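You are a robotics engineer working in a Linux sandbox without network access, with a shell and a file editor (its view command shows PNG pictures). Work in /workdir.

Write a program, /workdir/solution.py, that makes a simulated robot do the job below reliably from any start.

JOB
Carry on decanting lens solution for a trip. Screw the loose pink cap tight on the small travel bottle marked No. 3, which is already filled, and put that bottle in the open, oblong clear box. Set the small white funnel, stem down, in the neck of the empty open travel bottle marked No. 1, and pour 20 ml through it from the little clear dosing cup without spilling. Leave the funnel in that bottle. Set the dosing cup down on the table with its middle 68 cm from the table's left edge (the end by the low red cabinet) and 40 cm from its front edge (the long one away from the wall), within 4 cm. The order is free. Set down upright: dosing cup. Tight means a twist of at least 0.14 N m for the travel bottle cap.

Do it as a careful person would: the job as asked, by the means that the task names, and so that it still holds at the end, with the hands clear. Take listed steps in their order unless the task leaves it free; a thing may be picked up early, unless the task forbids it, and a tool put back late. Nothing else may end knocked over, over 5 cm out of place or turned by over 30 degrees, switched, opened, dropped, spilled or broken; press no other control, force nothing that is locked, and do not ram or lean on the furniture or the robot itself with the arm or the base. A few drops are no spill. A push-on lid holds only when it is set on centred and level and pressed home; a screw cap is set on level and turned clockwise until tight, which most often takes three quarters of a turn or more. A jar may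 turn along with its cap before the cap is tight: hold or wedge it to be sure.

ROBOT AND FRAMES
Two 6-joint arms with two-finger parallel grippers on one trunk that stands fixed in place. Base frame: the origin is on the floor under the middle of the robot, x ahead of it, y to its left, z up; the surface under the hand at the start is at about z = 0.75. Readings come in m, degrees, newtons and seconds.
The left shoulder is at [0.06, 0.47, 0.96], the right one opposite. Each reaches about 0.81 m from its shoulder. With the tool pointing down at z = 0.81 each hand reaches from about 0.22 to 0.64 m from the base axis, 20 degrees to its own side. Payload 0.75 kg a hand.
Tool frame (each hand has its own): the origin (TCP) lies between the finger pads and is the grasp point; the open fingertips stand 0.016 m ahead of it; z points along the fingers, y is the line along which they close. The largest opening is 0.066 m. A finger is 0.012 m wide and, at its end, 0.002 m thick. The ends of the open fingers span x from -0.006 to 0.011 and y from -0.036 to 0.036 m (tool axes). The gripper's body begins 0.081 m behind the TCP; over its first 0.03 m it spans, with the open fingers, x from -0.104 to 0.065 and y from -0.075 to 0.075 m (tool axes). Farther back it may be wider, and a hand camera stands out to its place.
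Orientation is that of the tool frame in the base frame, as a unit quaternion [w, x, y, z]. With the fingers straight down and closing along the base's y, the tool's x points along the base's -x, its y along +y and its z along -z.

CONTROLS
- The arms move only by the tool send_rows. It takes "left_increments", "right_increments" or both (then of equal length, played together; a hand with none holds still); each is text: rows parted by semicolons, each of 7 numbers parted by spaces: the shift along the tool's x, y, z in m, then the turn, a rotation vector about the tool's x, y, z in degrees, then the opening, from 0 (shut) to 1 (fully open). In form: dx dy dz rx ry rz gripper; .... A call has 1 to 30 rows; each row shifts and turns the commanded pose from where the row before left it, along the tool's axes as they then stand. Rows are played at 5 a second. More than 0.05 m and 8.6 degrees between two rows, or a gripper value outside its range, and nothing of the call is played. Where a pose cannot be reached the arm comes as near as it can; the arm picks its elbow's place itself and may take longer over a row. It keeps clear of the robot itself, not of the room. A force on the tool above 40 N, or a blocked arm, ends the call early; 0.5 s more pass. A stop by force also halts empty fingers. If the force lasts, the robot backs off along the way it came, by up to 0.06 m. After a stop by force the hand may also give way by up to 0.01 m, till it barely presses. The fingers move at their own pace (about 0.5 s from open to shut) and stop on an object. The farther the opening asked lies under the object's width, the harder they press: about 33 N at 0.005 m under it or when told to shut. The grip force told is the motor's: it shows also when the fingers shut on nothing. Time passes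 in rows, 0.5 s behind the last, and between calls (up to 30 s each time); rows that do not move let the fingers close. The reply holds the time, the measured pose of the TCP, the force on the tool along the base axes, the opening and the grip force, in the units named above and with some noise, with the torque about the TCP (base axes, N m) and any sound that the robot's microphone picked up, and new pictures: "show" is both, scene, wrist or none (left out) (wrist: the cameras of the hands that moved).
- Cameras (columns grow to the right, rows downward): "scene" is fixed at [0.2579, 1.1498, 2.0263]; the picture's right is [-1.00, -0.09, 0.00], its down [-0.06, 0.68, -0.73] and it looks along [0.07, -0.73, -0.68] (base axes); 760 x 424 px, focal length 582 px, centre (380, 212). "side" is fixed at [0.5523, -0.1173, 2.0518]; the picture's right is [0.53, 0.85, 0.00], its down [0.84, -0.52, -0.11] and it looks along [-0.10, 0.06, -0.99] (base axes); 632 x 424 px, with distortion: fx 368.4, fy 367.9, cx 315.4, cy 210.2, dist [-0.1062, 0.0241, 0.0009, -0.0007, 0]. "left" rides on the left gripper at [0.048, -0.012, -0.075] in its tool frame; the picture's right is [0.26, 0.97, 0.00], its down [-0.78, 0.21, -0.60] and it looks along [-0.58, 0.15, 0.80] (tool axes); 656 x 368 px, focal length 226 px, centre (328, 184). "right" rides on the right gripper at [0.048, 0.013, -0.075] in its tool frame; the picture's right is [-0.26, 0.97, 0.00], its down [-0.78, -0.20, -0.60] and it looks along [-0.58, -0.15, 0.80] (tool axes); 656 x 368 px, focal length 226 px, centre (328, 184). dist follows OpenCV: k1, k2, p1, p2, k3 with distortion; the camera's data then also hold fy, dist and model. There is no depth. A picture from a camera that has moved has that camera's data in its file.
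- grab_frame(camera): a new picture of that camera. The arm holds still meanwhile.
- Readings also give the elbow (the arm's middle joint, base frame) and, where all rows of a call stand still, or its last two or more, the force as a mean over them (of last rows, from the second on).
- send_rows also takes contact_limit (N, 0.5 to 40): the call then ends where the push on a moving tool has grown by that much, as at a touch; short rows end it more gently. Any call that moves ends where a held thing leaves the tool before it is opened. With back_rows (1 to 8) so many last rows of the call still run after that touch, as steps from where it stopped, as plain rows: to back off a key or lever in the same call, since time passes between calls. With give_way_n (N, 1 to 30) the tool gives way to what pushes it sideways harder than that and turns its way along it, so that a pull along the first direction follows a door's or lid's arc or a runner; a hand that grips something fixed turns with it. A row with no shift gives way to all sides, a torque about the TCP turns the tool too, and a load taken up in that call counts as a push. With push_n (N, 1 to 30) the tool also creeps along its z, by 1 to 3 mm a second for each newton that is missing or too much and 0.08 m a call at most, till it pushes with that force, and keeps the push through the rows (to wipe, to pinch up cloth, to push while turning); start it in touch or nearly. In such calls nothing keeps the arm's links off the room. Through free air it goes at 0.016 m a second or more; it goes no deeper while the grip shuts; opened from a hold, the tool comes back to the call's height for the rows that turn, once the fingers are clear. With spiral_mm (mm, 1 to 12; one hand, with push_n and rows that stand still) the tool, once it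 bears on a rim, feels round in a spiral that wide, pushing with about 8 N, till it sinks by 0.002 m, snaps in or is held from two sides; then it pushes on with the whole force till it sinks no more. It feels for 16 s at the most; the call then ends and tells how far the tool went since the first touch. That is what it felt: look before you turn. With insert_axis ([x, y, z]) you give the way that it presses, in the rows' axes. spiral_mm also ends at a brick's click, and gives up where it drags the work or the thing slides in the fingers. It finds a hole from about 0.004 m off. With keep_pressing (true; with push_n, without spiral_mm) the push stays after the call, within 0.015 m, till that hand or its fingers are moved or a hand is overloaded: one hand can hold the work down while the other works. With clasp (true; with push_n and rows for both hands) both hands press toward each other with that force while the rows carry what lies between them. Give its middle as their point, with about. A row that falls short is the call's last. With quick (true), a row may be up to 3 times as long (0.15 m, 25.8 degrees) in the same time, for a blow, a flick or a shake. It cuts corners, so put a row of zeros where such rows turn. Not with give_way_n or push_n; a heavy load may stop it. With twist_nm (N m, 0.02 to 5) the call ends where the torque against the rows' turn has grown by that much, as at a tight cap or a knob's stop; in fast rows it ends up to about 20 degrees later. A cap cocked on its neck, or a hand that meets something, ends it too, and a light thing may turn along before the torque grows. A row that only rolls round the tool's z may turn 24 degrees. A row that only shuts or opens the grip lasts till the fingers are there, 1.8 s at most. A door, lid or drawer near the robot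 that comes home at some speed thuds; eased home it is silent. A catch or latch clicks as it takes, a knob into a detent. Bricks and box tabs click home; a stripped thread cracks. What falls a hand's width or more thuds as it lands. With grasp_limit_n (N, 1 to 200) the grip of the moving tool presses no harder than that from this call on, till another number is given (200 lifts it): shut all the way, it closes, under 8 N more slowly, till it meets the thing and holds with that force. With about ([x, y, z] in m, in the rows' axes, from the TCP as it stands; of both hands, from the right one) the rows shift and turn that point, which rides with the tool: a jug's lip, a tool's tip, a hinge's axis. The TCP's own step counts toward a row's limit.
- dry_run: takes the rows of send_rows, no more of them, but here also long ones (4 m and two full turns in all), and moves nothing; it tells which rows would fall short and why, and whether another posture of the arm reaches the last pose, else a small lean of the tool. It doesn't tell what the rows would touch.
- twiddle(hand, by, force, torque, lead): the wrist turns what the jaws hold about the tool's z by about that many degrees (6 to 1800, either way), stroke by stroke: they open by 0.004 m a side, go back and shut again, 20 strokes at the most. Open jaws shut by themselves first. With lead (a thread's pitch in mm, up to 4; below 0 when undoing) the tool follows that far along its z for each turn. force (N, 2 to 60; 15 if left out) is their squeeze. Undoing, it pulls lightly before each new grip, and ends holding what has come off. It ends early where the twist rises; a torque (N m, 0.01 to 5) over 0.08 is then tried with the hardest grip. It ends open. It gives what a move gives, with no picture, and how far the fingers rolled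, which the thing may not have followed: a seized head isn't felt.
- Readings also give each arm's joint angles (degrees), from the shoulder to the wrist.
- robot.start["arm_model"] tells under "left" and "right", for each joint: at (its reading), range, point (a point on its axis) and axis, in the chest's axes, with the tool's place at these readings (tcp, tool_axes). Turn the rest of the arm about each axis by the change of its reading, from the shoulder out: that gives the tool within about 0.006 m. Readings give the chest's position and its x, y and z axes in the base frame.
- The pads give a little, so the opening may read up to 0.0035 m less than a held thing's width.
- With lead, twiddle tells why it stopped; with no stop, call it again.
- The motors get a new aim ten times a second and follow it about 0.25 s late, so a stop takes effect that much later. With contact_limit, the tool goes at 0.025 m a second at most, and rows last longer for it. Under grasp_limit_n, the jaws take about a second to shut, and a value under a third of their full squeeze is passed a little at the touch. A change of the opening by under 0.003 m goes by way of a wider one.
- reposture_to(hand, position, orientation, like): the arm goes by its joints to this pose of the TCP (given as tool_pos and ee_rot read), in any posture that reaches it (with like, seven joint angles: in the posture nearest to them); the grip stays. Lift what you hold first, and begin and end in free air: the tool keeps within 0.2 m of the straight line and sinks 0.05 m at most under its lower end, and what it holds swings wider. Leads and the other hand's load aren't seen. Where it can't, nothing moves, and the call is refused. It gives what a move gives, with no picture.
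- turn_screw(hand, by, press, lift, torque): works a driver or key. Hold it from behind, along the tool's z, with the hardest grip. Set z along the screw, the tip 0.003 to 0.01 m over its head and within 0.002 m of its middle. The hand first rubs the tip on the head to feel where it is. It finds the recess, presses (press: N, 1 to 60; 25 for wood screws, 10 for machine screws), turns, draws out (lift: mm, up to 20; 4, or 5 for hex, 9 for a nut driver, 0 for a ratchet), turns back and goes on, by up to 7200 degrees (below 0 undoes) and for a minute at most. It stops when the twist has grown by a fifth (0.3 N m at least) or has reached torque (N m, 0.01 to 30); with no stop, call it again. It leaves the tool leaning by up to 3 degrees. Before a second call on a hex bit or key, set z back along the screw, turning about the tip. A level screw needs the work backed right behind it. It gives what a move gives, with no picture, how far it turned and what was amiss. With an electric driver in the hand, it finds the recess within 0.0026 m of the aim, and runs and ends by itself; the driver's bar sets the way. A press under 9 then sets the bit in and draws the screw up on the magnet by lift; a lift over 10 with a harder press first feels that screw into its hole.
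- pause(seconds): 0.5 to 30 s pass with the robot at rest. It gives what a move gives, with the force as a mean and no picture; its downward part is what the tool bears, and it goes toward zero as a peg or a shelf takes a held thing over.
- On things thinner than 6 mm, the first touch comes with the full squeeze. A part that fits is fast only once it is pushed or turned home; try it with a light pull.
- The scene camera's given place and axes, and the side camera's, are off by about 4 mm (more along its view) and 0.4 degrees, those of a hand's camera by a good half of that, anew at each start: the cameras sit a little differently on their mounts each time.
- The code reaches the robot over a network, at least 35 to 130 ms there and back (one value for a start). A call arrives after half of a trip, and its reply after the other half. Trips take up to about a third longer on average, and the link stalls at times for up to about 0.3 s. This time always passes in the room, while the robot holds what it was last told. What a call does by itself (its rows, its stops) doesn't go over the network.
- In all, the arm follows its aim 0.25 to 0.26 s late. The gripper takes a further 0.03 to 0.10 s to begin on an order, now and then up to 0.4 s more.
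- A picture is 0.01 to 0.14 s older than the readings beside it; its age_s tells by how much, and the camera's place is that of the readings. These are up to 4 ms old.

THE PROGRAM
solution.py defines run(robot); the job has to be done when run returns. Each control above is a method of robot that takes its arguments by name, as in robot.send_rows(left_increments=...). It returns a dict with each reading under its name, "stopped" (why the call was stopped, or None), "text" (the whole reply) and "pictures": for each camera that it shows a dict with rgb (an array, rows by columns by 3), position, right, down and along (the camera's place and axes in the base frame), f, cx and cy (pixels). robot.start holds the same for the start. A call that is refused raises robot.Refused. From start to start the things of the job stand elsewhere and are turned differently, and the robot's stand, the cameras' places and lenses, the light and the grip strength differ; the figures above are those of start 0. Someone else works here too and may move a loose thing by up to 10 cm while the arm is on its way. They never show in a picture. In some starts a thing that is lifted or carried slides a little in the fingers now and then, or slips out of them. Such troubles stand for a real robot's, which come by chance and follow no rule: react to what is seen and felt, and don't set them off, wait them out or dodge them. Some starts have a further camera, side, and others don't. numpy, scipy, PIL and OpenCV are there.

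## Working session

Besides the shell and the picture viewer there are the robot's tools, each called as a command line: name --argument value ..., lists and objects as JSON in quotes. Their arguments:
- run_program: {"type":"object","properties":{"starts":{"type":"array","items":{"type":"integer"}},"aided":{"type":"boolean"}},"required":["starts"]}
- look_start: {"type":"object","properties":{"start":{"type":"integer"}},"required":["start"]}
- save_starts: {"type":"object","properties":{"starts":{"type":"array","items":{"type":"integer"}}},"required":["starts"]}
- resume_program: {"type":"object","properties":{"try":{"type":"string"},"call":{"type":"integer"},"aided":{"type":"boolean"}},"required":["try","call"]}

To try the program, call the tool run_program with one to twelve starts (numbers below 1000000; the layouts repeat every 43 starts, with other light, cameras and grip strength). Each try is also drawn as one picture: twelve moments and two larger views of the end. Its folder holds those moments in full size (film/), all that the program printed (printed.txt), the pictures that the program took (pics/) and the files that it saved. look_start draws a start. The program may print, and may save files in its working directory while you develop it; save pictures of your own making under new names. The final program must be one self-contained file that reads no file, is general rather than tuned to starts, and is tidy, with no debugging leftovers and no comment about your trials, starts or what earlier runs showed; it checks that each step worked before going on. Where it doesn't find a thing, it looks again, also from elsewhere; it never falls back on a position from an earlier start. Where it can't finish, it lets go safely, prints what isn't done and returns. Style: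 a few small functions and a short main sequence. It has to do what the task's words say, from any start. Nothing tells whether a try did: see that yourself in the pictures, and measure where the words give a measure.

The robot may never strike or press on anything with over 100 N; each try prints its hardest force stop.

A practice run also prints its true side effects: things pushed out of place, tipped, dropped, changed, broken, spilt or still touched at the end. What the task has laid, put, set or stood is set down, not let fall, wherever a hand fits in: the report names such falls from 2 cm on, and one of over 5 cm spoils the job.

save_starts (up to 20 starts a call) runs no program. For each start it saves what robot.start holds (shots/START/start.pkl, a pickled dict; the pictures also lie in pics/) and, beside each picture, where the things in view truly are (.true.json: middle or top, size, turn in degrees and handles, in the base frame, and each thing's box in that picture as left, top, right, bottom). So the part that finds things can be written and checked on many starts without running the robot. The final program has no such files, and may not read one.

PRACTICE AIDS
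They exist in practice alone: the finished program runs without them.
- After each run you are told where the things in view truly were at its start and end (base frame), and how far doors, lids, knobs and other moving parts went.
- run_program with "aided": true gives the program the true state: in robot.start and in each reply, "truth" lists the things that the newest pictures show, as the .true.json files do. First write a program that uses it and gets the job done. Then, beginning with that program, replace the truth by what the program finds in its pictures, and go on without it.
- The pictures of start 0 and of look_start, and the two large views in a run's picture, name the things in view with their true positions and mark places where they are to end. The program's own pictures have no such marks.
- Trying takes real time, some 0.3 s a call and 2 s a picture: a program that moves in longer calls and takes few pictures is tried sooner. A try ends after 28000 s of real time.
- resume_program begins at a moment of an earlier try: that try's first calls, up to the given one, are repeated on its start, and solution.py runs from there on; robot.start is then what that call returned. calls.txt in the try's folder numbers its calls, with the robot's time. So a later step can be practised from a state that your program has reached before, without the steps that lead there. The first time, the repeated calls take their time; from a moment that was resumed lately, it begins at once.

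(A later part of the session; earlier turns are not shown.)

```bash
cd /workdir; cat src/a_head.py src/b_arm.py
```

```text
"""Cap and pack the filled travel bottle, fill the empty one through the funnel, park the cup.

The wood has almost no blue in it, so clear, white and pink things stand out in the blue
channel, and their outlines are fitted there. Every sighting also calibrates the joint
readings, so that the hands go where the cameras see things. Lengths are in m, angles in degrees.
"""
from collections import namedtuple
from contextlib import suppress
from copy import copy
from itertools import product

import cv2
import numpy as np
from scipy.ndimage import map_coordinates
from scipy.optimize import least_squares, minimize
from scipy.spatial.transform import Rotation

TABLE, TABLE_SIZE = 0.75, (0.77, 1.35)  # its height, and its depth and length
SAFE = 0.125  # the height over the table from which on nothing is in the way
STAND = (0.175, 0.084)  # the front of the robot's stand, and its height over the table
STAND_HALF_WIDTH = 0.62
UP = np.array([0.0, 0.0, 1.0])
ORIGIN = np.zeros(3)

# Outlines of the round things as (radius, height), from the foot up.
CAP = np.array([(12.8, 0), (12.8, 21.4), (12.3, 22)]) / 1000
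CUP = np.array([(15.5, 0), (20.4, 41)]) / 1000
CUP_TAPER = 2 * (CUP[1, 0] - CUP[0, 0]) / CUP[1, 1]
FUNNEL = np.array([(4.9, 0), (6, 24.8), (24.5, 51), (25.3, 56)]) / 1000
BOTTLE = np.array([(15.7, 0), (16.7, 2), (16.7, 52.4), (15.7, 55.2), (9.3, 61), (9.3, 79)]) / 1000
CAPPED = np.vstack([BOTTLE[:4], [0.0128, 0.058], CAP[1:] + [0, 0.063]])
SEATED = 0.052  # the height of the funnel's foot when it sits in a bottle
FUNNELLED = np.vstack([BOTTLE, FUNNEL[2:] + [0, SEATED]])
ML_PER_M = 875  # of liquid in a bottle
BOX_RIM, BOX_FLOOR = np.array([(81, 45, 61), (70, 35, 0)]) / 1000  # half length, half width, height


class Trouble(Exception):
    """A step did not work out."""


class NoRoom(Trouble):
    """No way was found to reach a thing or a place."""


# ---------------------------------------------------------------- geometry

def about_y(degrees):
    c, s = np.cos(np.radians(degrees)), np.sin(np.radians(degrees))
    return np.array([[c, 0, s], [0, 1, 0], [-s, 0, c]])


def about_z(degrees):
    c, s = np.cos(np.radians(degrees)), np.sin(np.radians(degrees))
    return np.array([[c, -s, 0], [s, c, 0], [0, 0, 1]])


def unit(v):
    return v / np.linalg.norm(v, axis=-1, keepdims=True)


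def apart(a, b):
    """The level distance between two places."""
    return float(np.hypot(a[0] - b[0], a[1] - b[1]))


def angle(a, b):
    return float(np.degrees(np.arccos(np.clip(unit(a) @ unit(b), -1, 1))))


def on_table(xy, height=0.0):
    return np.array([xy[0], xy[1], TABLE + height])


def tilted(tilt, toward):
    """The direction that is tilted from the vertical toward another."""
    return about_z(np.degrees(np.arctan2(toward[1], toward[0]))) @ about_y(tilt) @ UP


class Pose(namedtuple("Pose", "origin axes")):
    def place(self, local):
        return self.origin + np.asarray(local) @ self.axes.T

    def local(self, place):
        return (np.asarray(place) - self.origin) @ self.axes

    def then(self, other):
        return Pose(self.place(other.origin), self.axes @ other.axes)

    def to(self, other):
        """The other pose as seen from this one."""
        return Pose(self.local(other.origin), self.axes.T @ other.axes)


def standing(foot, axis):
    """The pose of a round thing."""
    across = unit(np.cross(axis, [0.3, 0.9, 0.1]))
    return Pose(foot, np.transpose([across, np.cross(axis, across), axis]))


def given_camera(picture):
    return Pose(np.array(picture["position"]), np.transpose([picture[k] for k in ("right", "down", "along")]))


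# ---------------------------------------------------------------- arms

UPPER_ARM, FOREARM, HAND = np.array([0.06, 0.0, 0.3]), 0.3, 0.1997
JOINT_LOW = np.array([-170, -100, 32, -170, -100, -172])
JOINT_HIGH = np.array([170, 67, 164, 170, 120, 172])
ELBOW_BENT = 50  # with a straighter elbow, friction alone reads as a force that stops the arm
JOINT_DOUBT = np.array([1.2, 1.5, 1.5, 3.5, 2.5, 3.0])  # how far the readings may be off
LEAD_RISING = np.array([0.07, -0.25, 0.05, 0, 0.1, 0])  # how far a joint's aim has to lead it
LEAD_FALLING = np.array([-0.07, -1.6, -0.7, 0, -0.3, 0])

Load = namedtuple("Load", "thing foot up")  # a held thing, with its foot and axis in tool axes


def leaning(tilt, roll=0.0):
    """The vertical in the axes of a tool that leans outward from straight down and is rolled."""
    return (about_y(180 - tilt) @ about_z(roll))[2]


class Arm:
    """One arm. Its joints are heading, shoulder, elbow, forearm roll, wrist and tool roll."""

    def __init__(self, robot, side, readings):
        self.robot, self.side, self.readings = robot, side, readings
        self.shoulder = np.array([0.06, 0.47 if side == "left" else -0.47, 0.96])
        self.perch = self.shoulder + [0.27, 0, 0.26]  # where the wrist is out of the way
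        self.offsets = np.zeros(6)  # true joint angles less their readings
        self.camera = self.read_pose().to(given_camera(readings["pictures"][side]))  # in tool axes
        self.aim, self.synced = self.joints(), False
        self.up, self.roll, self.opening, self.load, self.gap = -UP, None, 1.0, None, None

    def read(self, name):
        return self.readings[f"{self.side}_{name}"]

    def chain(self, q):
        fore = about_z(q[0]) @ about_y(q[1] + q[2])
        axes = fore @ about_z(q[3]) @ about_y(q[4]) @ about_z(q[5])
        elbow = self.shoulder + about_z(q[0]) @ about_y(q[1]) @ UPPER_ARM
        return Pose(elbow + FOREARM * fore[:, 2] + HAND * axes[:, 2], axes)

    def read_pose(self):
        axes = Rotation.from_quat(np.roll(self.read("ee_rot"), -1)).as_matrix()
        return Pose(np.array(self.read("tool_pos")), axes)

    def joints(self):
        """The joint readings, sharpened with the finer reading of the tool's place."""
        q = np.delete(self.read("joint angles"), 2) * ([-1, 1, 1, -1, 1, -1] if self.side == "left" else 1)
        at = self.chain(q).origin
        slopes = np.array([self.chain(q + step).origin - at for step in np.eye(6)]).T
        return q + np.linalg.lstsq(slopes, self.read("tool_pos") - at, rcond=None)[0]

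    def pose(self):
        """Where the tool truly is."""
        return self.chain(self.joints() + self.offsets)

    def posture(self, place, up, point=ORIGIN, roll=None):
        """Joint readings that bring a point of the tool to a place with its direction `up` vertical.

        With `roll` the last joint is set and the forearm levels the tool. Without it the forearm
        stays unrolled, which lets the wrist pass through straight. None if it is out of reach.
        """
        tilt = angle(up, -UP)
        if roll is None and tilt < 12:
            roll = self.aim[5]
        q = np.zeros(6)
        q[0] = np.degrees(np.arctan2(*(place - self.shoulder)[1::-1]))
        q[5] = np.degrees(np.arctan2(up[1], -up[0])) if roll is None else roll
        axes = about_z(q[0]) @ about_y(180 - tilt) @ about_z(q[5])
        wrist = place - axes @ (point + HAND * UP) - self.shoulder
        if np.linalg.norm(wrist) > 0.615:
            return None
        span = min(np.linalg.norm(wrist), 0.595)
        bend = np.degrees(np.arccos(span / 0.606))
        q[1:3] = angle(wrist, UP) - bend - 11, 2 * bend + 11
        q[4] = 180 - tilt - q[1] - q[2]
        free = [0, 1, 2, 4, 5] if roll is None else [0, 1, 2, 3, 4]

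        def miss(q):
            tool = self.chain(q + self.offsets)
            return np.r_[tool.place(point) - place, 0.2 * (tool.axes @ up - UP)]

        for _ in range(12):
            error = miss(q)
            if np.linalg.norm(error) < 1e-5:
                return q if np.all((JOINT_LOW < q) & (q < JOINT_HIGH)) else None
            slopes = np.array([miss(q + 0.01 * np.eye(6)[j]) - error for j in free]).T / 0.01
            q[free] -= np.clip(np.linalg.lstsq(slopes, error, rcond=None)[0], -15, 15)
        return None

    def call(self, control, **arguments):
        reply = getattr(self.robot, control)(**arguments)
        self.readings.update(reply)
        if reply["stopped"] or "short" in reply["text"] or {"push_n", "twist_nm"} & set(arguments):
            self.forget_aim()
        return reply

    def forget_aim(self):
        self.aim, self.synced = self.joints(), False
        self.roll = None if self.roll is None else self.aim[5]

    def rows(self, steps, **options):
        """Play steps given as shift and turn in tool axes."""
        text = "; ".join(" ".join(f"{v:.6f}" for v in (*step, self.opening)) for step in steps)
        return self.call("send_rows", **{f"{self.side}_increments": text}, **options)

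    def sync(self):
        """Make the robot's own aim known again by naming it outright."""
        goal = self.aim * [1, 1, 1, abs(self.aim[3]) > 1.5, 1, 1]
        tool = self.chain(goal)
        like = np.insert(goal * ([-1, 1, 1, -1, 1, -1] if self.side == "left" else 1), 2, 0)
        with suppress(self.robot.Refused):
            self.call("reposture_to", hand=self.side, position=tool.origin.tolist(), like=like.tolist(),
                      orientation=np.roll(Rotation.from_matrix(tool.axes).as_quat(), 1).tolist())
            self.aim, self.synced = goal, True

    def step(self, start, end):
        """The row that leads from one posture to another."""
        step = self.chain(start).to(self.chain(end))
        return np.r_[step.origin, Rotation.from_matrix(step.axes).as_rotvec(degrees=True)]

    def follow(self, aims, speed):
        """Lead the aim through joint positions, starting and ending softly."""
        aims = np.vstack([self.aim, *(np.linspace(p, q, 2 + int(np.abs(p - q).max() / 8))[1:]
                                      for p, q in zip([self.aim, *aims], aims))])
        lengths = [max(*np.linalg.norm(self.step(p, q).reshape(2, 3), axis=1) * [1, 0.0065],
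                       0.006 * np.abs(p - q).max()) for p, q in zip(aims, aims[1:])]
        marks = np.r_[0, np.cumsum(np.add(lengths, 1e-6))]
        ends = np.linspace(0, marks[-1], 2 + int(marks[-1] / (3.8 * speed)))
        for start, end in zip(ends, ends[1:]):
            t = np.linspace(0, 1, 2 + int(1.5 * (end - start) / (0.2 * speed)))[1:]
            steps = []
            for mark in start + (end - start) * t * t * (3 - 2 * t):
                q = np.array([np.interp(mark, marks, column) for column in aims.T])
                if abs(q[4]) < 2 and mark < marks[-1]:
                    q[4] = np.copysign(2, q[4])  # the robot's own solver sticks at a straight wrist
                steps.append(self.step(self.aim, q))
                self.aim = q
            reply = self.rows(steps + [np.zeros(6)])
            if reply["stopped"] or "short" in reply["text"]:
                raise Trouble(f"the {self.side} arm was held up: {reply['stopped'] or 'out of reach'}")

    def glide(self, postures, speed=0.15):
        """Go through postures, aiming as far ahead of each joint as its friction needs."""
        if not self.synced:
            self.sync()
        now = self.joints()
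        lag, aims = self.aim - now, []
        for goal in postures:
            lag = np.where(goal > now + 0.05, np.maximum(lag, LEAD_RISING), lag)
            lag = np.where(goal < now - 0.05, np.minimum(lag, LEAD_FALLING), lag)
            aims.append(goal + lag * [1, 1, 1, 0, 1, 0])
            now = goal
        self.follow(aims, speed)

    def reach(self, place, up, point=ORIGIN, roll=None):
        posture = self.posture(place, up, point, roll)
        if posture is None:
            raise Trouble(f"the {self.side} arm cannot reach {np.round(place, 2)}")
        return posture

    def go(self, place, up, point=ORIGIN, roll=None, speed=0.15, within=np.inf):
        """Bring a point of the tool to a place along a straight line, and correct what is left."""
        goal, start = self.reach(place, up, point, roll), self.pose().place(point)
        count = int(np.linalg.norm(place - start) / 0.03) + 1
        alike = angle(up, self.up) < 5 and (roll is None) == (self.roll is None)
        way = [self.posture(start + t * (place - start), unit(self.up + t * (up - self.up)), point,
                            None if roll is None else self.aim[5] + t * (roll - self.aim[5]))
               for t in np.arange(1, count) / count if alike]
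        self.up, self.roll = up, roll
        self.glide([q for q in way if q is not None] + [goal], speed)
        for _ in range(4):
            if np.linalg.norm((self.pose().place(point) - place) * [1, 1, 0.6]) > within:
                self.glide([goal], speed)

    def move(self, place, point=ORIGIN, **manner):
        """Go to a place without turning the hand."""
        self.go(place, self.up, point, self.roll, **manner)

    def carry(self, foot, **manner):
        """Bring the load's foot to a place, with the load upright."""
        self.go(foot, self.load.up, self.load.foot, self.roll, **manner)

    def load_foot(self):
        return self.pose().place(self.load.foot)

    def hang(self, up):
        """How far the fingers or their load hang below the TCP."""
        return max(0.02, -self.load.foot @ up if self.load else 0)

    def rise(self):
        shortfall = TABLE + SAFE + self.hang(self.up) - self.pose().origin[2]
        if shortfall > 0.008:
            self.move(self.pose().origin + shortfall * UP, speed=0.1)

    def travel(self, place, up, point=ORIGIN, roll=None):
        """Go to a place by way of the safe height."""
        self.rise()
        shortfall = TABLE + SAFE + self.hang(up) + point @ up - place[2]
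        self.go(place + max(shortfall, 0) * UP, up, point, roll, speed=0.12 if self.load else 0.2)
        if shortfall > 0:
            self.move(place, point, speed=0.1)

    def turns_to(self, foot):
        """The turns of heading, shoulder and wrist that bring the load's foot to a place nearby."""
        q, joints, now = self.joints() + self.offsets, np.eye(6)[[0, 1, 4]], self.load_foot()
        slopes = np.array([self.chain(q + 0.1 * joint).place(self.load.foot) - now for joint in joints]) / 0.1
        return np.linalg.solve(slopes.T, foot - now) @ joints

    def nudge(self, turns):
        self.follow([self.aim + turns], 0.03)

    def home_in(self, foot):
        """Sink the load's foot right through a place and a little beyond it.

        The elbow moves in jerks, so it rests. Heading and wrist take aim, and the shoulder does the rest.
        """
        self.carry(foot + 0.02 * UP, speed=0.04, within=0.004)
        for _ in range(40):
            turns = self.turns_to(foot)
            off = np.abs(turns) > [0.025, 1.0, 1, 1, 0.07, 1]
            if not off.any():
                break
            steps = 0.6 * turns + np.sign(turns) * [0.015, 0, 0, 0, 0.04, 0]
            steps[1] = np.clip(turns[1] - 0.8, 0, 0.3)
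            self.nudge(steps * off)
        turns = self.joints() - self.aim  # or the other joints would creep on toward their aims
        turns[1:3] = max(turns[1] - 0.4, 0) + self.turns_to(foot - 0.0055 * UP)[1], 0
        self.nudge(turns)

    def park(self):
        if not self.synced or apart(self.pose().place(-HAND * UP), self.perch) > 0.02:
            self.rise()
            self.sync()
            self.travel(self.perch, self.load.up if self.load else -UP, -HAND * UP, self.roll if self.load else 0)

    def view(self):
        picture = self.rows([np.zeros(6)], show="wrist")["pictures"][self.side]
        return View(picture, self.pose().then(self.camera))

    def grip(self, width, force=None):
        """Open the fingers to a width, or shut them with a force."""
        self.opening = min(width / 0.066, 1.0)
        self.rows([np.zeros(6)] * (8 if force else 3), **({"grasp_limit_n": force} if force else {}))
        self.gap = self.read("finger_gap")

    def balls(self, gap):
        """The hand as balls in tool axes: x, y, z and radius."""
        finger = np.linspace([0.003, gap / 2 + 0.001, 0.009, 0.008], [0, gap / 2 + 0.012, -0.065, 0.024], 6)
        rail = [[x, y, -0.1, 0.024] for x in (-0.015, 0.015) for y in np.linspace(-0.055, 0.055, 5)]
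        return np.vstack([finger, finger * [1, -1, 1, 1], rail, [*self.camera.origin, 0.015],
                          [-0.08, 0, -0.11, 0.035], [0, 0, -0.15, 0.04], [0, 0, -0.2, 0.04]])
```

```bash
cd /workdir; cat src/c_vision.py src/d_world.py
```

```text
# ---------------------------------------------------------------- pictures

EDGE_BLOOM = 0.4  # pixels by which blur widens a bright thing
FINGERTIPS = np.array([[0.0083, -0.0335, 0.016], [0.0080, 0.0335, 0.016]])  # their inner corners

Fit = namedtuple("Fit", "foot axis score")


class View:
    """A picture with its camera and the maps that outlines are fitted to."""

    def __init__(self, picture, camera=None):
        self.picture, self.camera = picture, camera or given_camera(picture)
        self.focal = np.array([picture["f"], picture.get("fy", picture["f"])])
        self.centre = np.array([picture["cx"], picture["cy"]]) - 0.5
        self.dist = picture.get("dist", (0, 0))
        rgb = picture["rgb"].astype(np.float32)
        red, green, blue = cv2.split(cv2.GaussianBlur(rgb, (0, 0), 1.2))
        self.wood = (blue < 0.45 * red) & (green < 0.75 * red) & (green > 0.4 * red) & (red > 35)
        level = np.percentile(red[self.wood], 70) if self.wood.sum() > 500 else 150
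        self.rgb = rgb * np.float32(150 / level)
        pink = (blue > 0.93 * green) & (green < 0.8 * red) & (blue > 0.44 * red) & (red - green > 0.05 * level)
        self.pink = pink.astype(np.float32)
        dark = ((red - blue < 0.12 * level) & (red < 0.42 * level) & ~pink).astype(np.uint8)
        dark = cv2.dilate(cv2.morphologyEx(dark, cv2.MORPH_OPEN, np.ones((7, 7))), np.ones((7, 7)))
        self.free = np.pad(1 - dark[2:-2, 2:-2], 2).astype(np.float32)  # not hidden by the robot
        self.grey = np.clip((np.minimum(blue, green - 0.2 * red) / (red + 1) - 0.36) / 0.12, -1, 1) * self.free
        self.shade_with(self.rgb[..., 2])

    def shade_with(self, shade):
        """Choose the map in which things are brighter than the wood."""
        self.shade = cv2.GaussianBlur(shade, (0, 0), 0.6)
        slope = np.dstack(np.gradient(np.log(cv2.GaussianBlur(self.shade, (0, 0), 0.7) + 15))[::-1])
        self.slope = slope * (self.free / np.sqrt((slope ** 2).sum(2) + 0.05 ** 2))[..., None]
        return self

    def pinkness(self):
        """This view for the pink cap, which has little blue in it when the hand shades it."""
        return copy(self).shade_with(np.maximum(2 * (self.rgb[..., 2] - self.rgb[..., 1]) + 150, 0))

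    def stretch(self, x):
        r2 = (x * x).sum(-1, keepdims=True)
        return 1 + self.dist[0] * r2 + self.dist[1] * r2 * r2

    def project(self, places):
        x = self.camera.local(places)
        x = x[..., :2] / np.maximum(x[..., 2:], 1e-3)
        return x * self.stretch(x) * self.focal + self.centre

    def ray(self, pixels):
        seen = x = (np.asarray(pixels) - self.centre) / self.focal
        for _ in range(5):
            x = seen / self.stretch(x)
        return unit(np.concatenate([x, np.ones_like(x[..., :1])], -1) @ self.camera.axes.T)

    def at_height(self, pixels, z):
        rays = self.ray(pixels)
        return self.camera.origin + rays * (z - self.camera.origin[2]) / rays[..., 2:]

    def hide(self, shape, foot, axis):
        """Leave out what lies behind a round thing."""
        turns = np.linspace(0, 2 * np.pi, 24)
        ring = np.c_[np.cos(turns), np.sin(turns), np.ones(24)]
        rings = [standing(foot, axis).place(ring * [r + 0.001, r + 0.001, z]) for r, z in shape]
        for pair in zip(rings, rings[1:]):
            cv2.fillConvexPoly(self.free, cv2.convexHull(self.project(np.vstack(pair)).astype(np.int32)), 0)
        self.slope, self.grey = self.slope * self.free[..., None], self.grey * self.free


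def sample(image, pixels):
    return map_coordinates(image, np.moveaxis(pixels, -1, 0)[::-1], order=1, mode="nearest")


def silhouette(shape, eye):
    """Points and outward normals of a round shape's outline as seen from an eye, in its own axes."""
    sides = np.diff(shape, axis=0)
    slants = np.r_[-np.pi / 2, np.arctan2(-sides[:, 0], sides[:, 1]), np.pi / 2]
    parts, around = [], np.linspace(0, 2 * np.pi, 72, endpoint=False)
    for (r, z), low, high in zip(shape, slants, slants[1:]):
        slant = np.arctan((r - eye[0] * np.cos(around) - eye[1] * np.sin(around)) / (eye[2] - z + 1e-9))
        parts.append(np.stack(np.broadcast_arrays(r, z, around, slant), 1)[(low <= slant) & (slant <= high)])
    for corner, side, slant in zip(shape, sides, slants[1:]):
        count = 1 + int(np.linalg.norm(side) / 0.0015)
        r, z = (corner + side * (np.arange(count)[:, None] + 0.5) / count).T
        cosine = (r + np.tan(slant) * (z - eye[2])) / (np.hypot(*eye[:2]) + 1e-9)
        for sign in (1, -1):
            turn = np.arctan2(eye[1], eye[0]) + sign * np.arccos(np.clip(cosine, -1, 1))
            parts.append(np.stack(np.broadcast_arrays(r, z, turn, slant), 1)[np.abs(cosine) < 1])
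    r, z, turn, slant = np.vstack(parts).T
    points = np.c_[r * np.cos(turn), r * np.sin(turn), z]
    normals = np.c_[np.cos(slant) * np.cos(turn), np.cos(slant) * np.sin(turn), np.sin(slant)]
    levels = np.r_[shape[:, 1], np.linspace(0, shape[-1, 1], 30)]
    along = (levels - eye[2]) / (points[:, 2:] - eye[2] + 1e-9)
    passing = np.hypot(*(eye[i] + along * (points[:, i:i + 1] - eye[i]) for i in (0, 1)))
    outer = (passing - np.interp(levels, shape[:, 1], shape[:, 0])).min(1) > -2e-4
    return points[outer], normals[outer]


def outline(view, shape, foot, axis):
    """The outline of a thing in a view: places, pixels and the pixels' outward normals."""
    body = standing(foot, axis)
    points, normals = silhouette(shape, body.local(view.camera.origin))
    places = body.place(points)
    pixels = view.project(places)
    keep = np.unique(np.round(pixels / 1.5), axis=0, return_index=True)[1]
    return places[keep], pixels[keep], unit((normals @ body.axes.T @ view.camera.axes)[keep, :2])


def slide(view, shape, foot, axis, span):
    """Shift an outline across the view, at three distances, to where the edges suit it best."""
    fits = []
    sight = foot + axis * shape[:, 1].mean() - view.camera.origin
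    for scale in (0.94, 1.0, 1.06):
        tried = foot + sight * (scale - 1)
        _, pixels, normals = outline(view, shape, tried, axis)
        pixel_size = scale * max(sight @ view.camera.axes[:, 2], 0.03) / view.focal[0]
        reach = 1 + int(span / pixel_size)
        inside = np.all((pixels > -reach) & (pixels < np.add(view.shade.shape[::-1], reach - 1)), axis=1)
        slope = np.pad(view.slope, ((2 * reach,) * 2, (2 * reach,) * 2, (0, 0)))
        votes = np.zeros((2 * reach + 1,) * 2)
        for (u, v), normal in zip(np.round(pixels[inside]).astype(int) + reach, normals[inside]):
            votes -= slope[v:v + 2 * reach + 1, u:u + 2 * reach + 1] @ normal
        shift = np.array(np.unravel_index(votes.argmax(), votes.shape)[::-1]) - reach
        fits.append(Fit(tried + view.camera.axes[:, :2] @ shift * pixel_size, axis, votes.max() / len(pixels)))
    return max(fits, key=lambda fit: fit.score)


def nearest_edges(view, pixels, normals, reach):
    """How far outward of each outline pixel the edge lies, and how clear it is (0 to 1)."""
    steps = np.arange(-reach - 2, reach + 2.01, 0.25)
    shade = sample(view.shade, pixels[:, None] + steps[:, None] * normals[:, None])
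    fall, steps = shade[:, :-6] - shade[:, 6:], steps[3:-3]
    clear = np.tanh(fall / (shade[:, 6:] + 15) / 0.6) * np.exp(-0.5 * (steps / reach) ** 2)
    clear *= (fall >= np.roll(fall, 1, 1)) & (fall >= np.roll(fall, -1, 1))
    return steps[clear.argmax(1)] - EDGE_BLOOM, np.clip(clear.max(1), 0, 1) * sample(view.free, pixels)


def snap(view, shape, foot, axis, lean):
    """Draw an outline onto the nearest edges; its axis may change by about `lean` degrees."""
    turned = np.zeros(3)
    stiffness = 2 / np.r_[[0.02] * 3, [np.radians(lean)] * 3]
    for reach in (4, 3, 2, 2, 1.5, 1.5):
        places, pixels, normals = outline(view, shape, foot, axis)
        gaps, clear = nearest_edges(view, pixels, normals, reach)
        middle = foot + axis * shape[:, 1].mean()
        nudges = [*np.eye(3), *(np.cross(e, places - middle) for e in np.eye(3))]
        slopes = np.array([((view.project(places + 1e-5 * n) - pixels) * normals).sum(1) for n in nudges]).T / 1e-5
        change = np.zeros(6)
        for _ in range(5):
            weights = np.sqrt(clear / (1 + ((gaps - slopes @ change) / (0.3 * reach)) ** 2))
            change = np.linalg.lstsq(np.vstack([slopes * weights[:, None], np.diag(stiffness)]),
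                                     np.r_[gaps * weights, stiffness * np.r_[ORIGIN, -turned]], rcond=None)[0]
        turned += change[3:]
        axis = Rotation.from_rotvec(change[3:]).apply(axis)
        foot = middle + change[:3] - axis * shape[:, 1].mean()
    seen = max(sample(view.free, pixels).sum(), 0.5 * len(pixels))
    return Fit(foot, axis, (clear * np.exp(-0.5 * (gaps - slopes @ change) ** 2)).sum() / seen)


def locate(view, shape, foot, axis=UP, span=0.02, lean=2.0):
    """Fit a thing that is within about `span` of where it is expected."""
    for width in (span, 0.004):
        foot = slide(view, shape, foot, axis, width).foot
    return snap(view, shape, foot, axis, lean)


def score_spots(view, shape, spots):
    """How well a standing shape suits the edges at each of many spots, and how much of it is in view."""
    scores, seen = np.zeros((2, len(spots)))
    toward = (view.camera.origin - spots) @ [1, 1j, 0]
    rings = np.round(np.abs(toward) / 0.05)
    maps = np.dstack([view.slope, view.free])
    for ring in np.unique(rings):
        these = rings == ring
        points, normals = silhouette(shape, np.array([0.05 * ring, 0, view.camera.origin[2] - TABLE]))
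        keep = np.unique(np.round(points / 0.004), axis=0, return_index=True)[1]
        turn = np.exp(1j * np.angle(toward[these]))[:, None]
        points, normals = (np.stack(np.broadcast_arrays((turn * (v @ [1, 1j, 0])).real, (turn * (v @ [1, 1j, 0])).imag,
                                                        v[:, 2]), -1) for v in (points[keep], normals[keep]))
        pixels = view.project(spots[these, None] + points).astype(np.float32)
        found = cv2.remap(maps, pixels, None, cv2.INTER_LINEAR)
        scores[these] = -(found[..., :2] * unit(normals @ view.camera.axes[:, :2])).sum(2).mean(1)
        seen[these] = found[..., 2].mean(1)
    return scores, seen


def wall(view, fit, heights, radius):
    """Places on the side of a fitted thing that faces the camera, a row for each height."""
    across, turns = unit(np.cross(fit.axis, view.camera.origin - fit.foot)), np.linspace(-0.8, 0.8, 21)[:, None]
    around = np.cos(turns) * np.cross(across, fit.axis) + np.sin(turns) * across
    return fit.foot + np.multiply.outer(heights, fit.axis)[:, None] + radius * around


def foot_colour(view, colour, shape, fit):
    """The median of a colour map over the lowest part of a fitted thing."""
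    return np.median(sample(colour, view.project(wall(view, fit, np.linspace(0.004, 0.012, 5), 0.9 * shape[0, 0]))))


def top_colour(view, colour, shape, fit):
    return sample(colour, view.project([fit.foot + shape[-1, 1] * fit.axis]))[0]


def is_filled(view, fit):
    """The wood shows through an empty bottle's foot, but not through a filled one's."""
    return foot_colour(view, view.grey, BOTTLE, fit) > 0.3


def liquid_level(view, fit):
    """How high a fitted bottle is filled: the surface is greyer than the wood beyond its far edge."""
    if not is_filled(view, fit):
        return 0.0
    heights = np.arange(0.008, 0.034, 0.0002)
    grey = sample(view.rgb[..., 2] / (view.rgb[..., 0] + 1), view.project(wall(view, fit, heights, -0.0155)))
    return heights[5 + np.tanh((grey[:-10] - grey[10:]) / 0.25).mean(1).argmax()]


def box_score(view, box):
    """How grey it is within the outline of the box (x, y, yaw), and how little so around it."""
    ring = np.c_[np.cos(np.arange(40) * np.pi / 20), np.sin(np.arange(40) * np.pi / 20), np.ones(40)]
    ring = np.sign(ring) * np.abs(ring) ** 0.35
    corners = Pose(on_table(box), about_z(box[2])).place(np.vstack([ring * BOX_RIM, ring * BOX_FLOOR]))
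    hull = cv2.convexHull(view.project(corners).astype(np.float32))[:, 0]
    hull = np.vstack([hull, hull[0]])
    way = np.r_[0, np.cumsum(np.linalg.norm(np.diff(hull, axis=0), axis=1))]
    edge = np.transpose([np.interp(np.linspace(0, way[-1], 80), way, column) for column in hull.T])
    inner, outer = (sample(view.grey, edge.mean(0) + np.multiply.outer(sizes, edge - edge.mean(0))).mean()
                    for sizes in ([0.6, 0.8, 0.9, 0.96], [1.04, 1.1, 1.2]))
    return (inner - outer) / 2


def fit_box(view, xy):
    """The x, y and yaw of the box near a place, and the score of that fit."""
    shifts = np.mgrid[-0.08:0.08:9j, -0.08:0.08:9j, 0:160:9j].reshape(3, -1).T
    guess = max(shifts + [*xy[:2], 0], key=lambda box: box_score(view, box))
    best = minimize(lambda box: -box_score(view, box), guess, method="Nelder-Mead",
                    options=dict(initial_simplex=guess + np.vstack([ORIGIN, np.diag([0.01, 0.01, 10])]), maxfev=120))
    return best.x, -best.fun


def woodiness(view, places):
    """1 where the view shows wood, -1 where it shows something else, and 0 where it shows nothing."""
    return sample((2 * view.wood - 1) * view.free, view.project(places))


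def fit_table(views):
    """The table's pose: at its front left corner, with x toward the wall and y to the left."""
    cells = np.dstack([*np.mgrid[-1.6:1.6:321j, -1.6:1.6:321j], np.full((321, 321), TABLE)])
    wood = sum(woodiness(view, cells) for view in views).astype(np.float32)
    depth, length = (round(100 * size) for size in TABLE_SIZE)
    fits = []
    for yaw in np.arange(-80, 80, 0.5):
        turned = cv2.warpAffine(wood, cv2.getRotationMatrix2D((160, 160), -yaw, 1), wood.shape)
        sums = cv2.boxFilter(turned, -1, (length, depth), anchor=(length - 1, 0), normalize=False)
        corner = cells.reshape(-1, 3)[sums.argmax()] + [-0.005, 0.005, 0]
        fits.append((sums.max(), Pose(about_z(yaw) @ corner, about_z(yaw))))
    return max(fits, key=lambda fit: fit[0])[1]


def wood_end(view, lines):
    """The place where the wood ends on lines that lead off the table side by side, or None."""
    wood = woodiness(view, lines)
    end = np.cumsum(wood.sum(0)).argmax()
    before, after = wood[:, max(end - 8, 0):end + 1].mean(1), wood[:, end:end + 9].mean(1)
    return lines[0, end] if 8 <= end < lines.shape[1] - 8 and np.mean(before - after > 1.2) > 0.3 else None


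def fingertip_pixels(pictures, side):
    """The inner corners of the open fingertips: they stay dark while the background changes."""
    red = np.max([picture["rgb"][..., 0] for picture in pictures], axis=0).astype(np.float32)
    red = red if side == "left" else red[:, ::-1]
    corners = []
    for corner, outward in (((234, 96), (1, -1)), ((382, 134), (-0.3, -1))):
        patch = cv2.resize(red[corner[1]:corner[1] + 40, corner[0]:corner[0] + 40], None, fx=4, fy=4)
        dark = np.argwhere(patch < np.percentile(patch, [4, 60]).mean())[:, ::-1] / 4 - 0.375 + corner
        corners.append(dark[np.argmax(dark @ outward)])
    return np.array(corners) if side == "left" else np.array(corners)[::-1] * [-1, 1] + [red.shape[1] - 1, 0]


def seat_camera(arm, pictures):
    """Shift a hand's camera to where it sees the open fingertips in their true place."""
    rays = View(pictures[0], arm.camera).ray(fingertip_pixels(pictures, arm.side))
    tips = FINGERTIPS if arm.side == "left" else FINGERTIPS[::-1] * [1, -1, 1]
    across = np.eye(3) - rays[:, :, None] * rays[:, None]
    shift = np.linalg.solve(across.sum(0) + 0.03 * np.eye(3), np.einsum("nij,nj->i", across, tips - arm.camera.origin))
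    if np.linalg.norm(shift) < 0.006:
        arm.camera = Pose(arm.camera.origin + shift, arm.camera.axes)
# ---------------------------------------------------------------- what is where

SURE_FIT, FAIR_FIT = 0.5, 0.33  # scores that tell a thing from others, and that tell it is still there
FAINT_FIT = 0.24  # the same for a bottle that is seen from right above, past a load
WORK_PLACE = np.array([[(x, y, 0) for y in np.arange(-1, 0, 0.003)] for x in np.arange(0.02, 0.65, 0.003)])  # on the table

Sighting = namedtuple("Sighting", "arm joints mark seen")


class Mark:
    """A spot on the table where a thing has stood still."""

    def __init__(self, xy):
        self.guess = self.xy = np.array(xy[:2])
        self.filled = []  # whether it looked so, in each sighting


class Thing:
    """A round thing, gripped at the height `waist` with a force. Its foot is None unless it is known to rest there."""

    def __init__(self, name, shape, waist, force, fallen=0):
        self.name, self.shape, self.waist, self.force = name, shape, waist, force
        self.height, self.width = shape[-1, 1], 2 * shape[:, 0].max()
        self.opening = min(self.width + 0.024, 0.066)
        self.fallen, self.tilt, self.axis = fallen, 0, UP  # its tilt when it has toppled, and at present
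        self.foot = self.mark = None

    def rest(self, xy, axis=UP):
        """Where its foot is when it rests on the table with some axis."""
        return on_table(xy, max(self.shape @ [apart(axis, ORIGIN), -axis[2]]))

    def stand(self, xy, tilt=0, toward=UP):
        self.tilt, self.axis = tilt, tilted(tilt, toward)
        self.foot = self.rest(xy, self.axis)
        self.mark = Mark(self.at(self.height / 2))

    def at(self, height):
        return self.foot + height * self.axis

    def posts(self):
        """The room that it takes, as upright cylinders: x, y, radius and height."""
        heights = np.linspace(0, self.height, 3 if self.tilt else 1)
        return [(*self.at(height)[:2], self.width / 2, self.width if self.tilt else self.height) for height in heights]


class World:
    """The arms, the things, and all sightings, from which the errors of the joint readings are reckoned."""

    def __init__(self, robot):
        self.robot = robot
        readings = dict(robot.start)
        self.left, self.right = self.arms = [Arm(robot, side, readings) for side in ("left", "right")]
        self.cap, self.full, self.empty, self.funnel, self.cup = self.things = [
            Thing("the pink cap", CAP, 0.021, 200), Thing("bottle No. 3", BOTTLE, 0.046, 15),
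            Thing("bottle No. 1", BOTTLE, 0.046, 15, fallen=90), Thing("the funnel", FUNNEL, 0.053, 37, fallen=69),
            Thing("the dosing cup", CUP, 0.025, 11)]
        self.capped = Thing("the capped bottle", CAPPED, 0.078, 200, fallen=90)
        self.funnelled = Thing("the bottle with the funnel", FUNNELLED, 0.046, 15)
        self.box = self.table = None
        self.grid = self.bare = None  # the spots of the work place, and which of them are bare wood
        self.sightings, self.least_bend = [], ELBOW_BENT
        self.tip = 0  # how far the cup has been tipped out

    def join(self, part, bottle, whole):
        """From now on, a bottle and the part on it are one thing."""
        self.things = [whole] + [thing for thing in self.things if thing not in (part, bottle)]
        whole.foot, whole.mark = bottle.foot, bottle.mark

    def missing(self):
        held = [arm.load.thing for arm in self.arms if arm.load]
        return [thing for thing in self.things if thing.foot is None and thing not in held]

    def need(self, *things):
        names = [thing.name for thing in self.missing() if thing in things]
        if names:
            raise Trouble(f"cannot find {' and '.join(names)}")

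    def use(self, arm):
        """Give an arm the room over the table."""
        (self.right if arm is self.left else self.left).park()
        return arm

    def nearest_arms(self, place):
        return sorted(self.arms, key=lambda arm: apart(arm.shoulder, place))

    def posts(self, *but):
        """The room that is taken by all but some things."""
        posts = [post for thing in self.things if thing.foot is not None and thing not in but for post in thing.posts()]
        if self.box is not None and "box" not in but:
            posts += [(*self.box[:2] + t * about_z(self.box[2])[:2, 0], 0.052, BOX_RIM[2]) for t in (-0.04, 0, 0.04)]
        return np.reshape(posts, (-1, 4))

    def gap(self, places, *but):
        """The level distance from places to whatever stands nearest."""
        posts = self.posts(*but)
        return (np.linalg.norm(places[..., None, :2] - posts[:, :2], axis=-1) - posts[:, 2]).min(-1, initial=1)

    def room(self, arm, posture, opening, *but):
        """How far the hand keeps from the things and the robot's stand in a posture."""
        if posture is None or posture[2] < self.least_bend:
            return -1
        balls, posts = arm.balls(opening), self.posts(*but)
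        true, read = (arm.chain(q).place(balls[:, :3]) - TABLE * UP for q in (posture + arm.offsets, posture))
        read -= 0.01  # the robot keeps this much farther from its stand, going by its readings
        beside = np.c_[np.linalg.norm(true[:, None, :2] - posts[:, :2], axis=2) - posts[:, 2],
                       np.minimum(true, read)[:, 0] - STAND[0]]
        above = np.c_[true[:, 2:] - posts[:, 3], np.minimum(true, read)[:, 2] - STAND[1]]
        return (np.hypot(beside.clip(0), above.clip(0)) - balls[:, 3:]).min()

    def calibrate(self):
        marks = list({sighting.mark: None for sighting in self.sightings})

        def errors(x):
            offsets, spots = dict(zip(self.arms, x[:12].reshape(2, 6))), dict(zip(marks, x[12:].reshape(-1, 2)))
            found = [x[:12] / np.tile(JOINT_DOUBT, 2), *((spots[mark] - mark.guess) / 0.03 for mark in marks)]
            for arm, joints, mark, (middle, height) in self.sightings:
                camera = arm.chain(joints + offsets[arm]).then(arm.camera)
                miss, far = camera.local(on_table(spots[mark], height)) - middle, np.linalg.norm(middle)
                deep = unit(middle) * (miss @ unit(middle))
                miss = (miss - deep) / (0.0007 + 0.003 * far) + deep / (0.001 + 0.05 * far ** 2)
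                found.append(miss / (1 + miss @ miss / 9) ** 0.35)
            return np.concatenate(found)

        x = np.concatenate([self.left.offsets, self.right.offsets, *(mark.xy for mark in marks)])
        x = least_squares(errors, x, x_scale="jac", max_nfev=8).x
        self.left.offsets, self.right.offsets = x[:12].reshape(2, 6)
        for mark, xy in zip(marks, x[12:].reshape(-1, 2)):
            mark.xy = xy

    def sight(self, arm, view, thing, fit):
        """Take in a fit of a resting thing; its top in this latest sighting says where it is."""
        thing.axis = tilted(thing.tilt, fit.axis)
        along = np.array([thing.shape[:, 1].mean(), thing.height])
        middle, top = view.camera.local(fit.foot + np.outer(along, fit.axis))
        middle_z, top_z = thing.rest(fit.foot, thing.axis)[2] + along * thing.axis[2]
        self.sightings.append(Sighting(arm, arm.joints(), thing.mark, (middle, middle_z - TABLE)))
        thing.mark.filled.append(is_filled(view, fit))
        self.calibrate()
        camera = arm.pose().then(arm.camera)
        ray = camera.axes @ top
        by_size = (0.0007 + 0.035 * ray @ ray) / fit.score  # the doubt about its distance, going by its size
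        by_height = 0.0015 / unit(ray)[2]  # and going by its known height
        ray *= 1 + ((top_z - camera.origin[2]) / ray[2] - 1) / (1 + (by_height / by_size) ** 2)
        thing.foot = camera.origin + ray - thing.height * thing.axis

    def suits(self, view, thing, fit):
        """Whether a fit stands on a free part of the table and has the thing's colour."""
        foot = view.at_height(view.project(fit.foot), TABLE)
        pink = (top_colour if thing is self.cap else foot_colour)(view, view.pink, thing.shape, fit) > 0.5
        return abs(fit.foot[2] - TABLE) < 0.035 and pink == (thing is self.cap) and self.gap(foot, thing, "box") > 0.005

    def sees(self, arm, thing, view, span=0.006, least=FAIR_FIT):
        """Whether a hand's view has a thing about where it was. If so, its place is renewed."""
        fits = (locate(view, thing.shape, thing.foot, thing.axis, width, 2 + thing.tilt / 10)
                for width in {0.006, span} if view)
        fit = max((fit for fit in fits if fit.score > least and self.suits(view, thing, fit)),
                  key=lambda fit: fit.score, default=None)
        if fit:
            self.sight(arm, view, thing, fit)
        return bool(fit)

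    def confirm(self, arm, thing, view, least=FAIR_FIT):
        if not self.sees(arm, thing, view, least=least):
            raise Trouble(f"{thing.name} is not where it should be")
```

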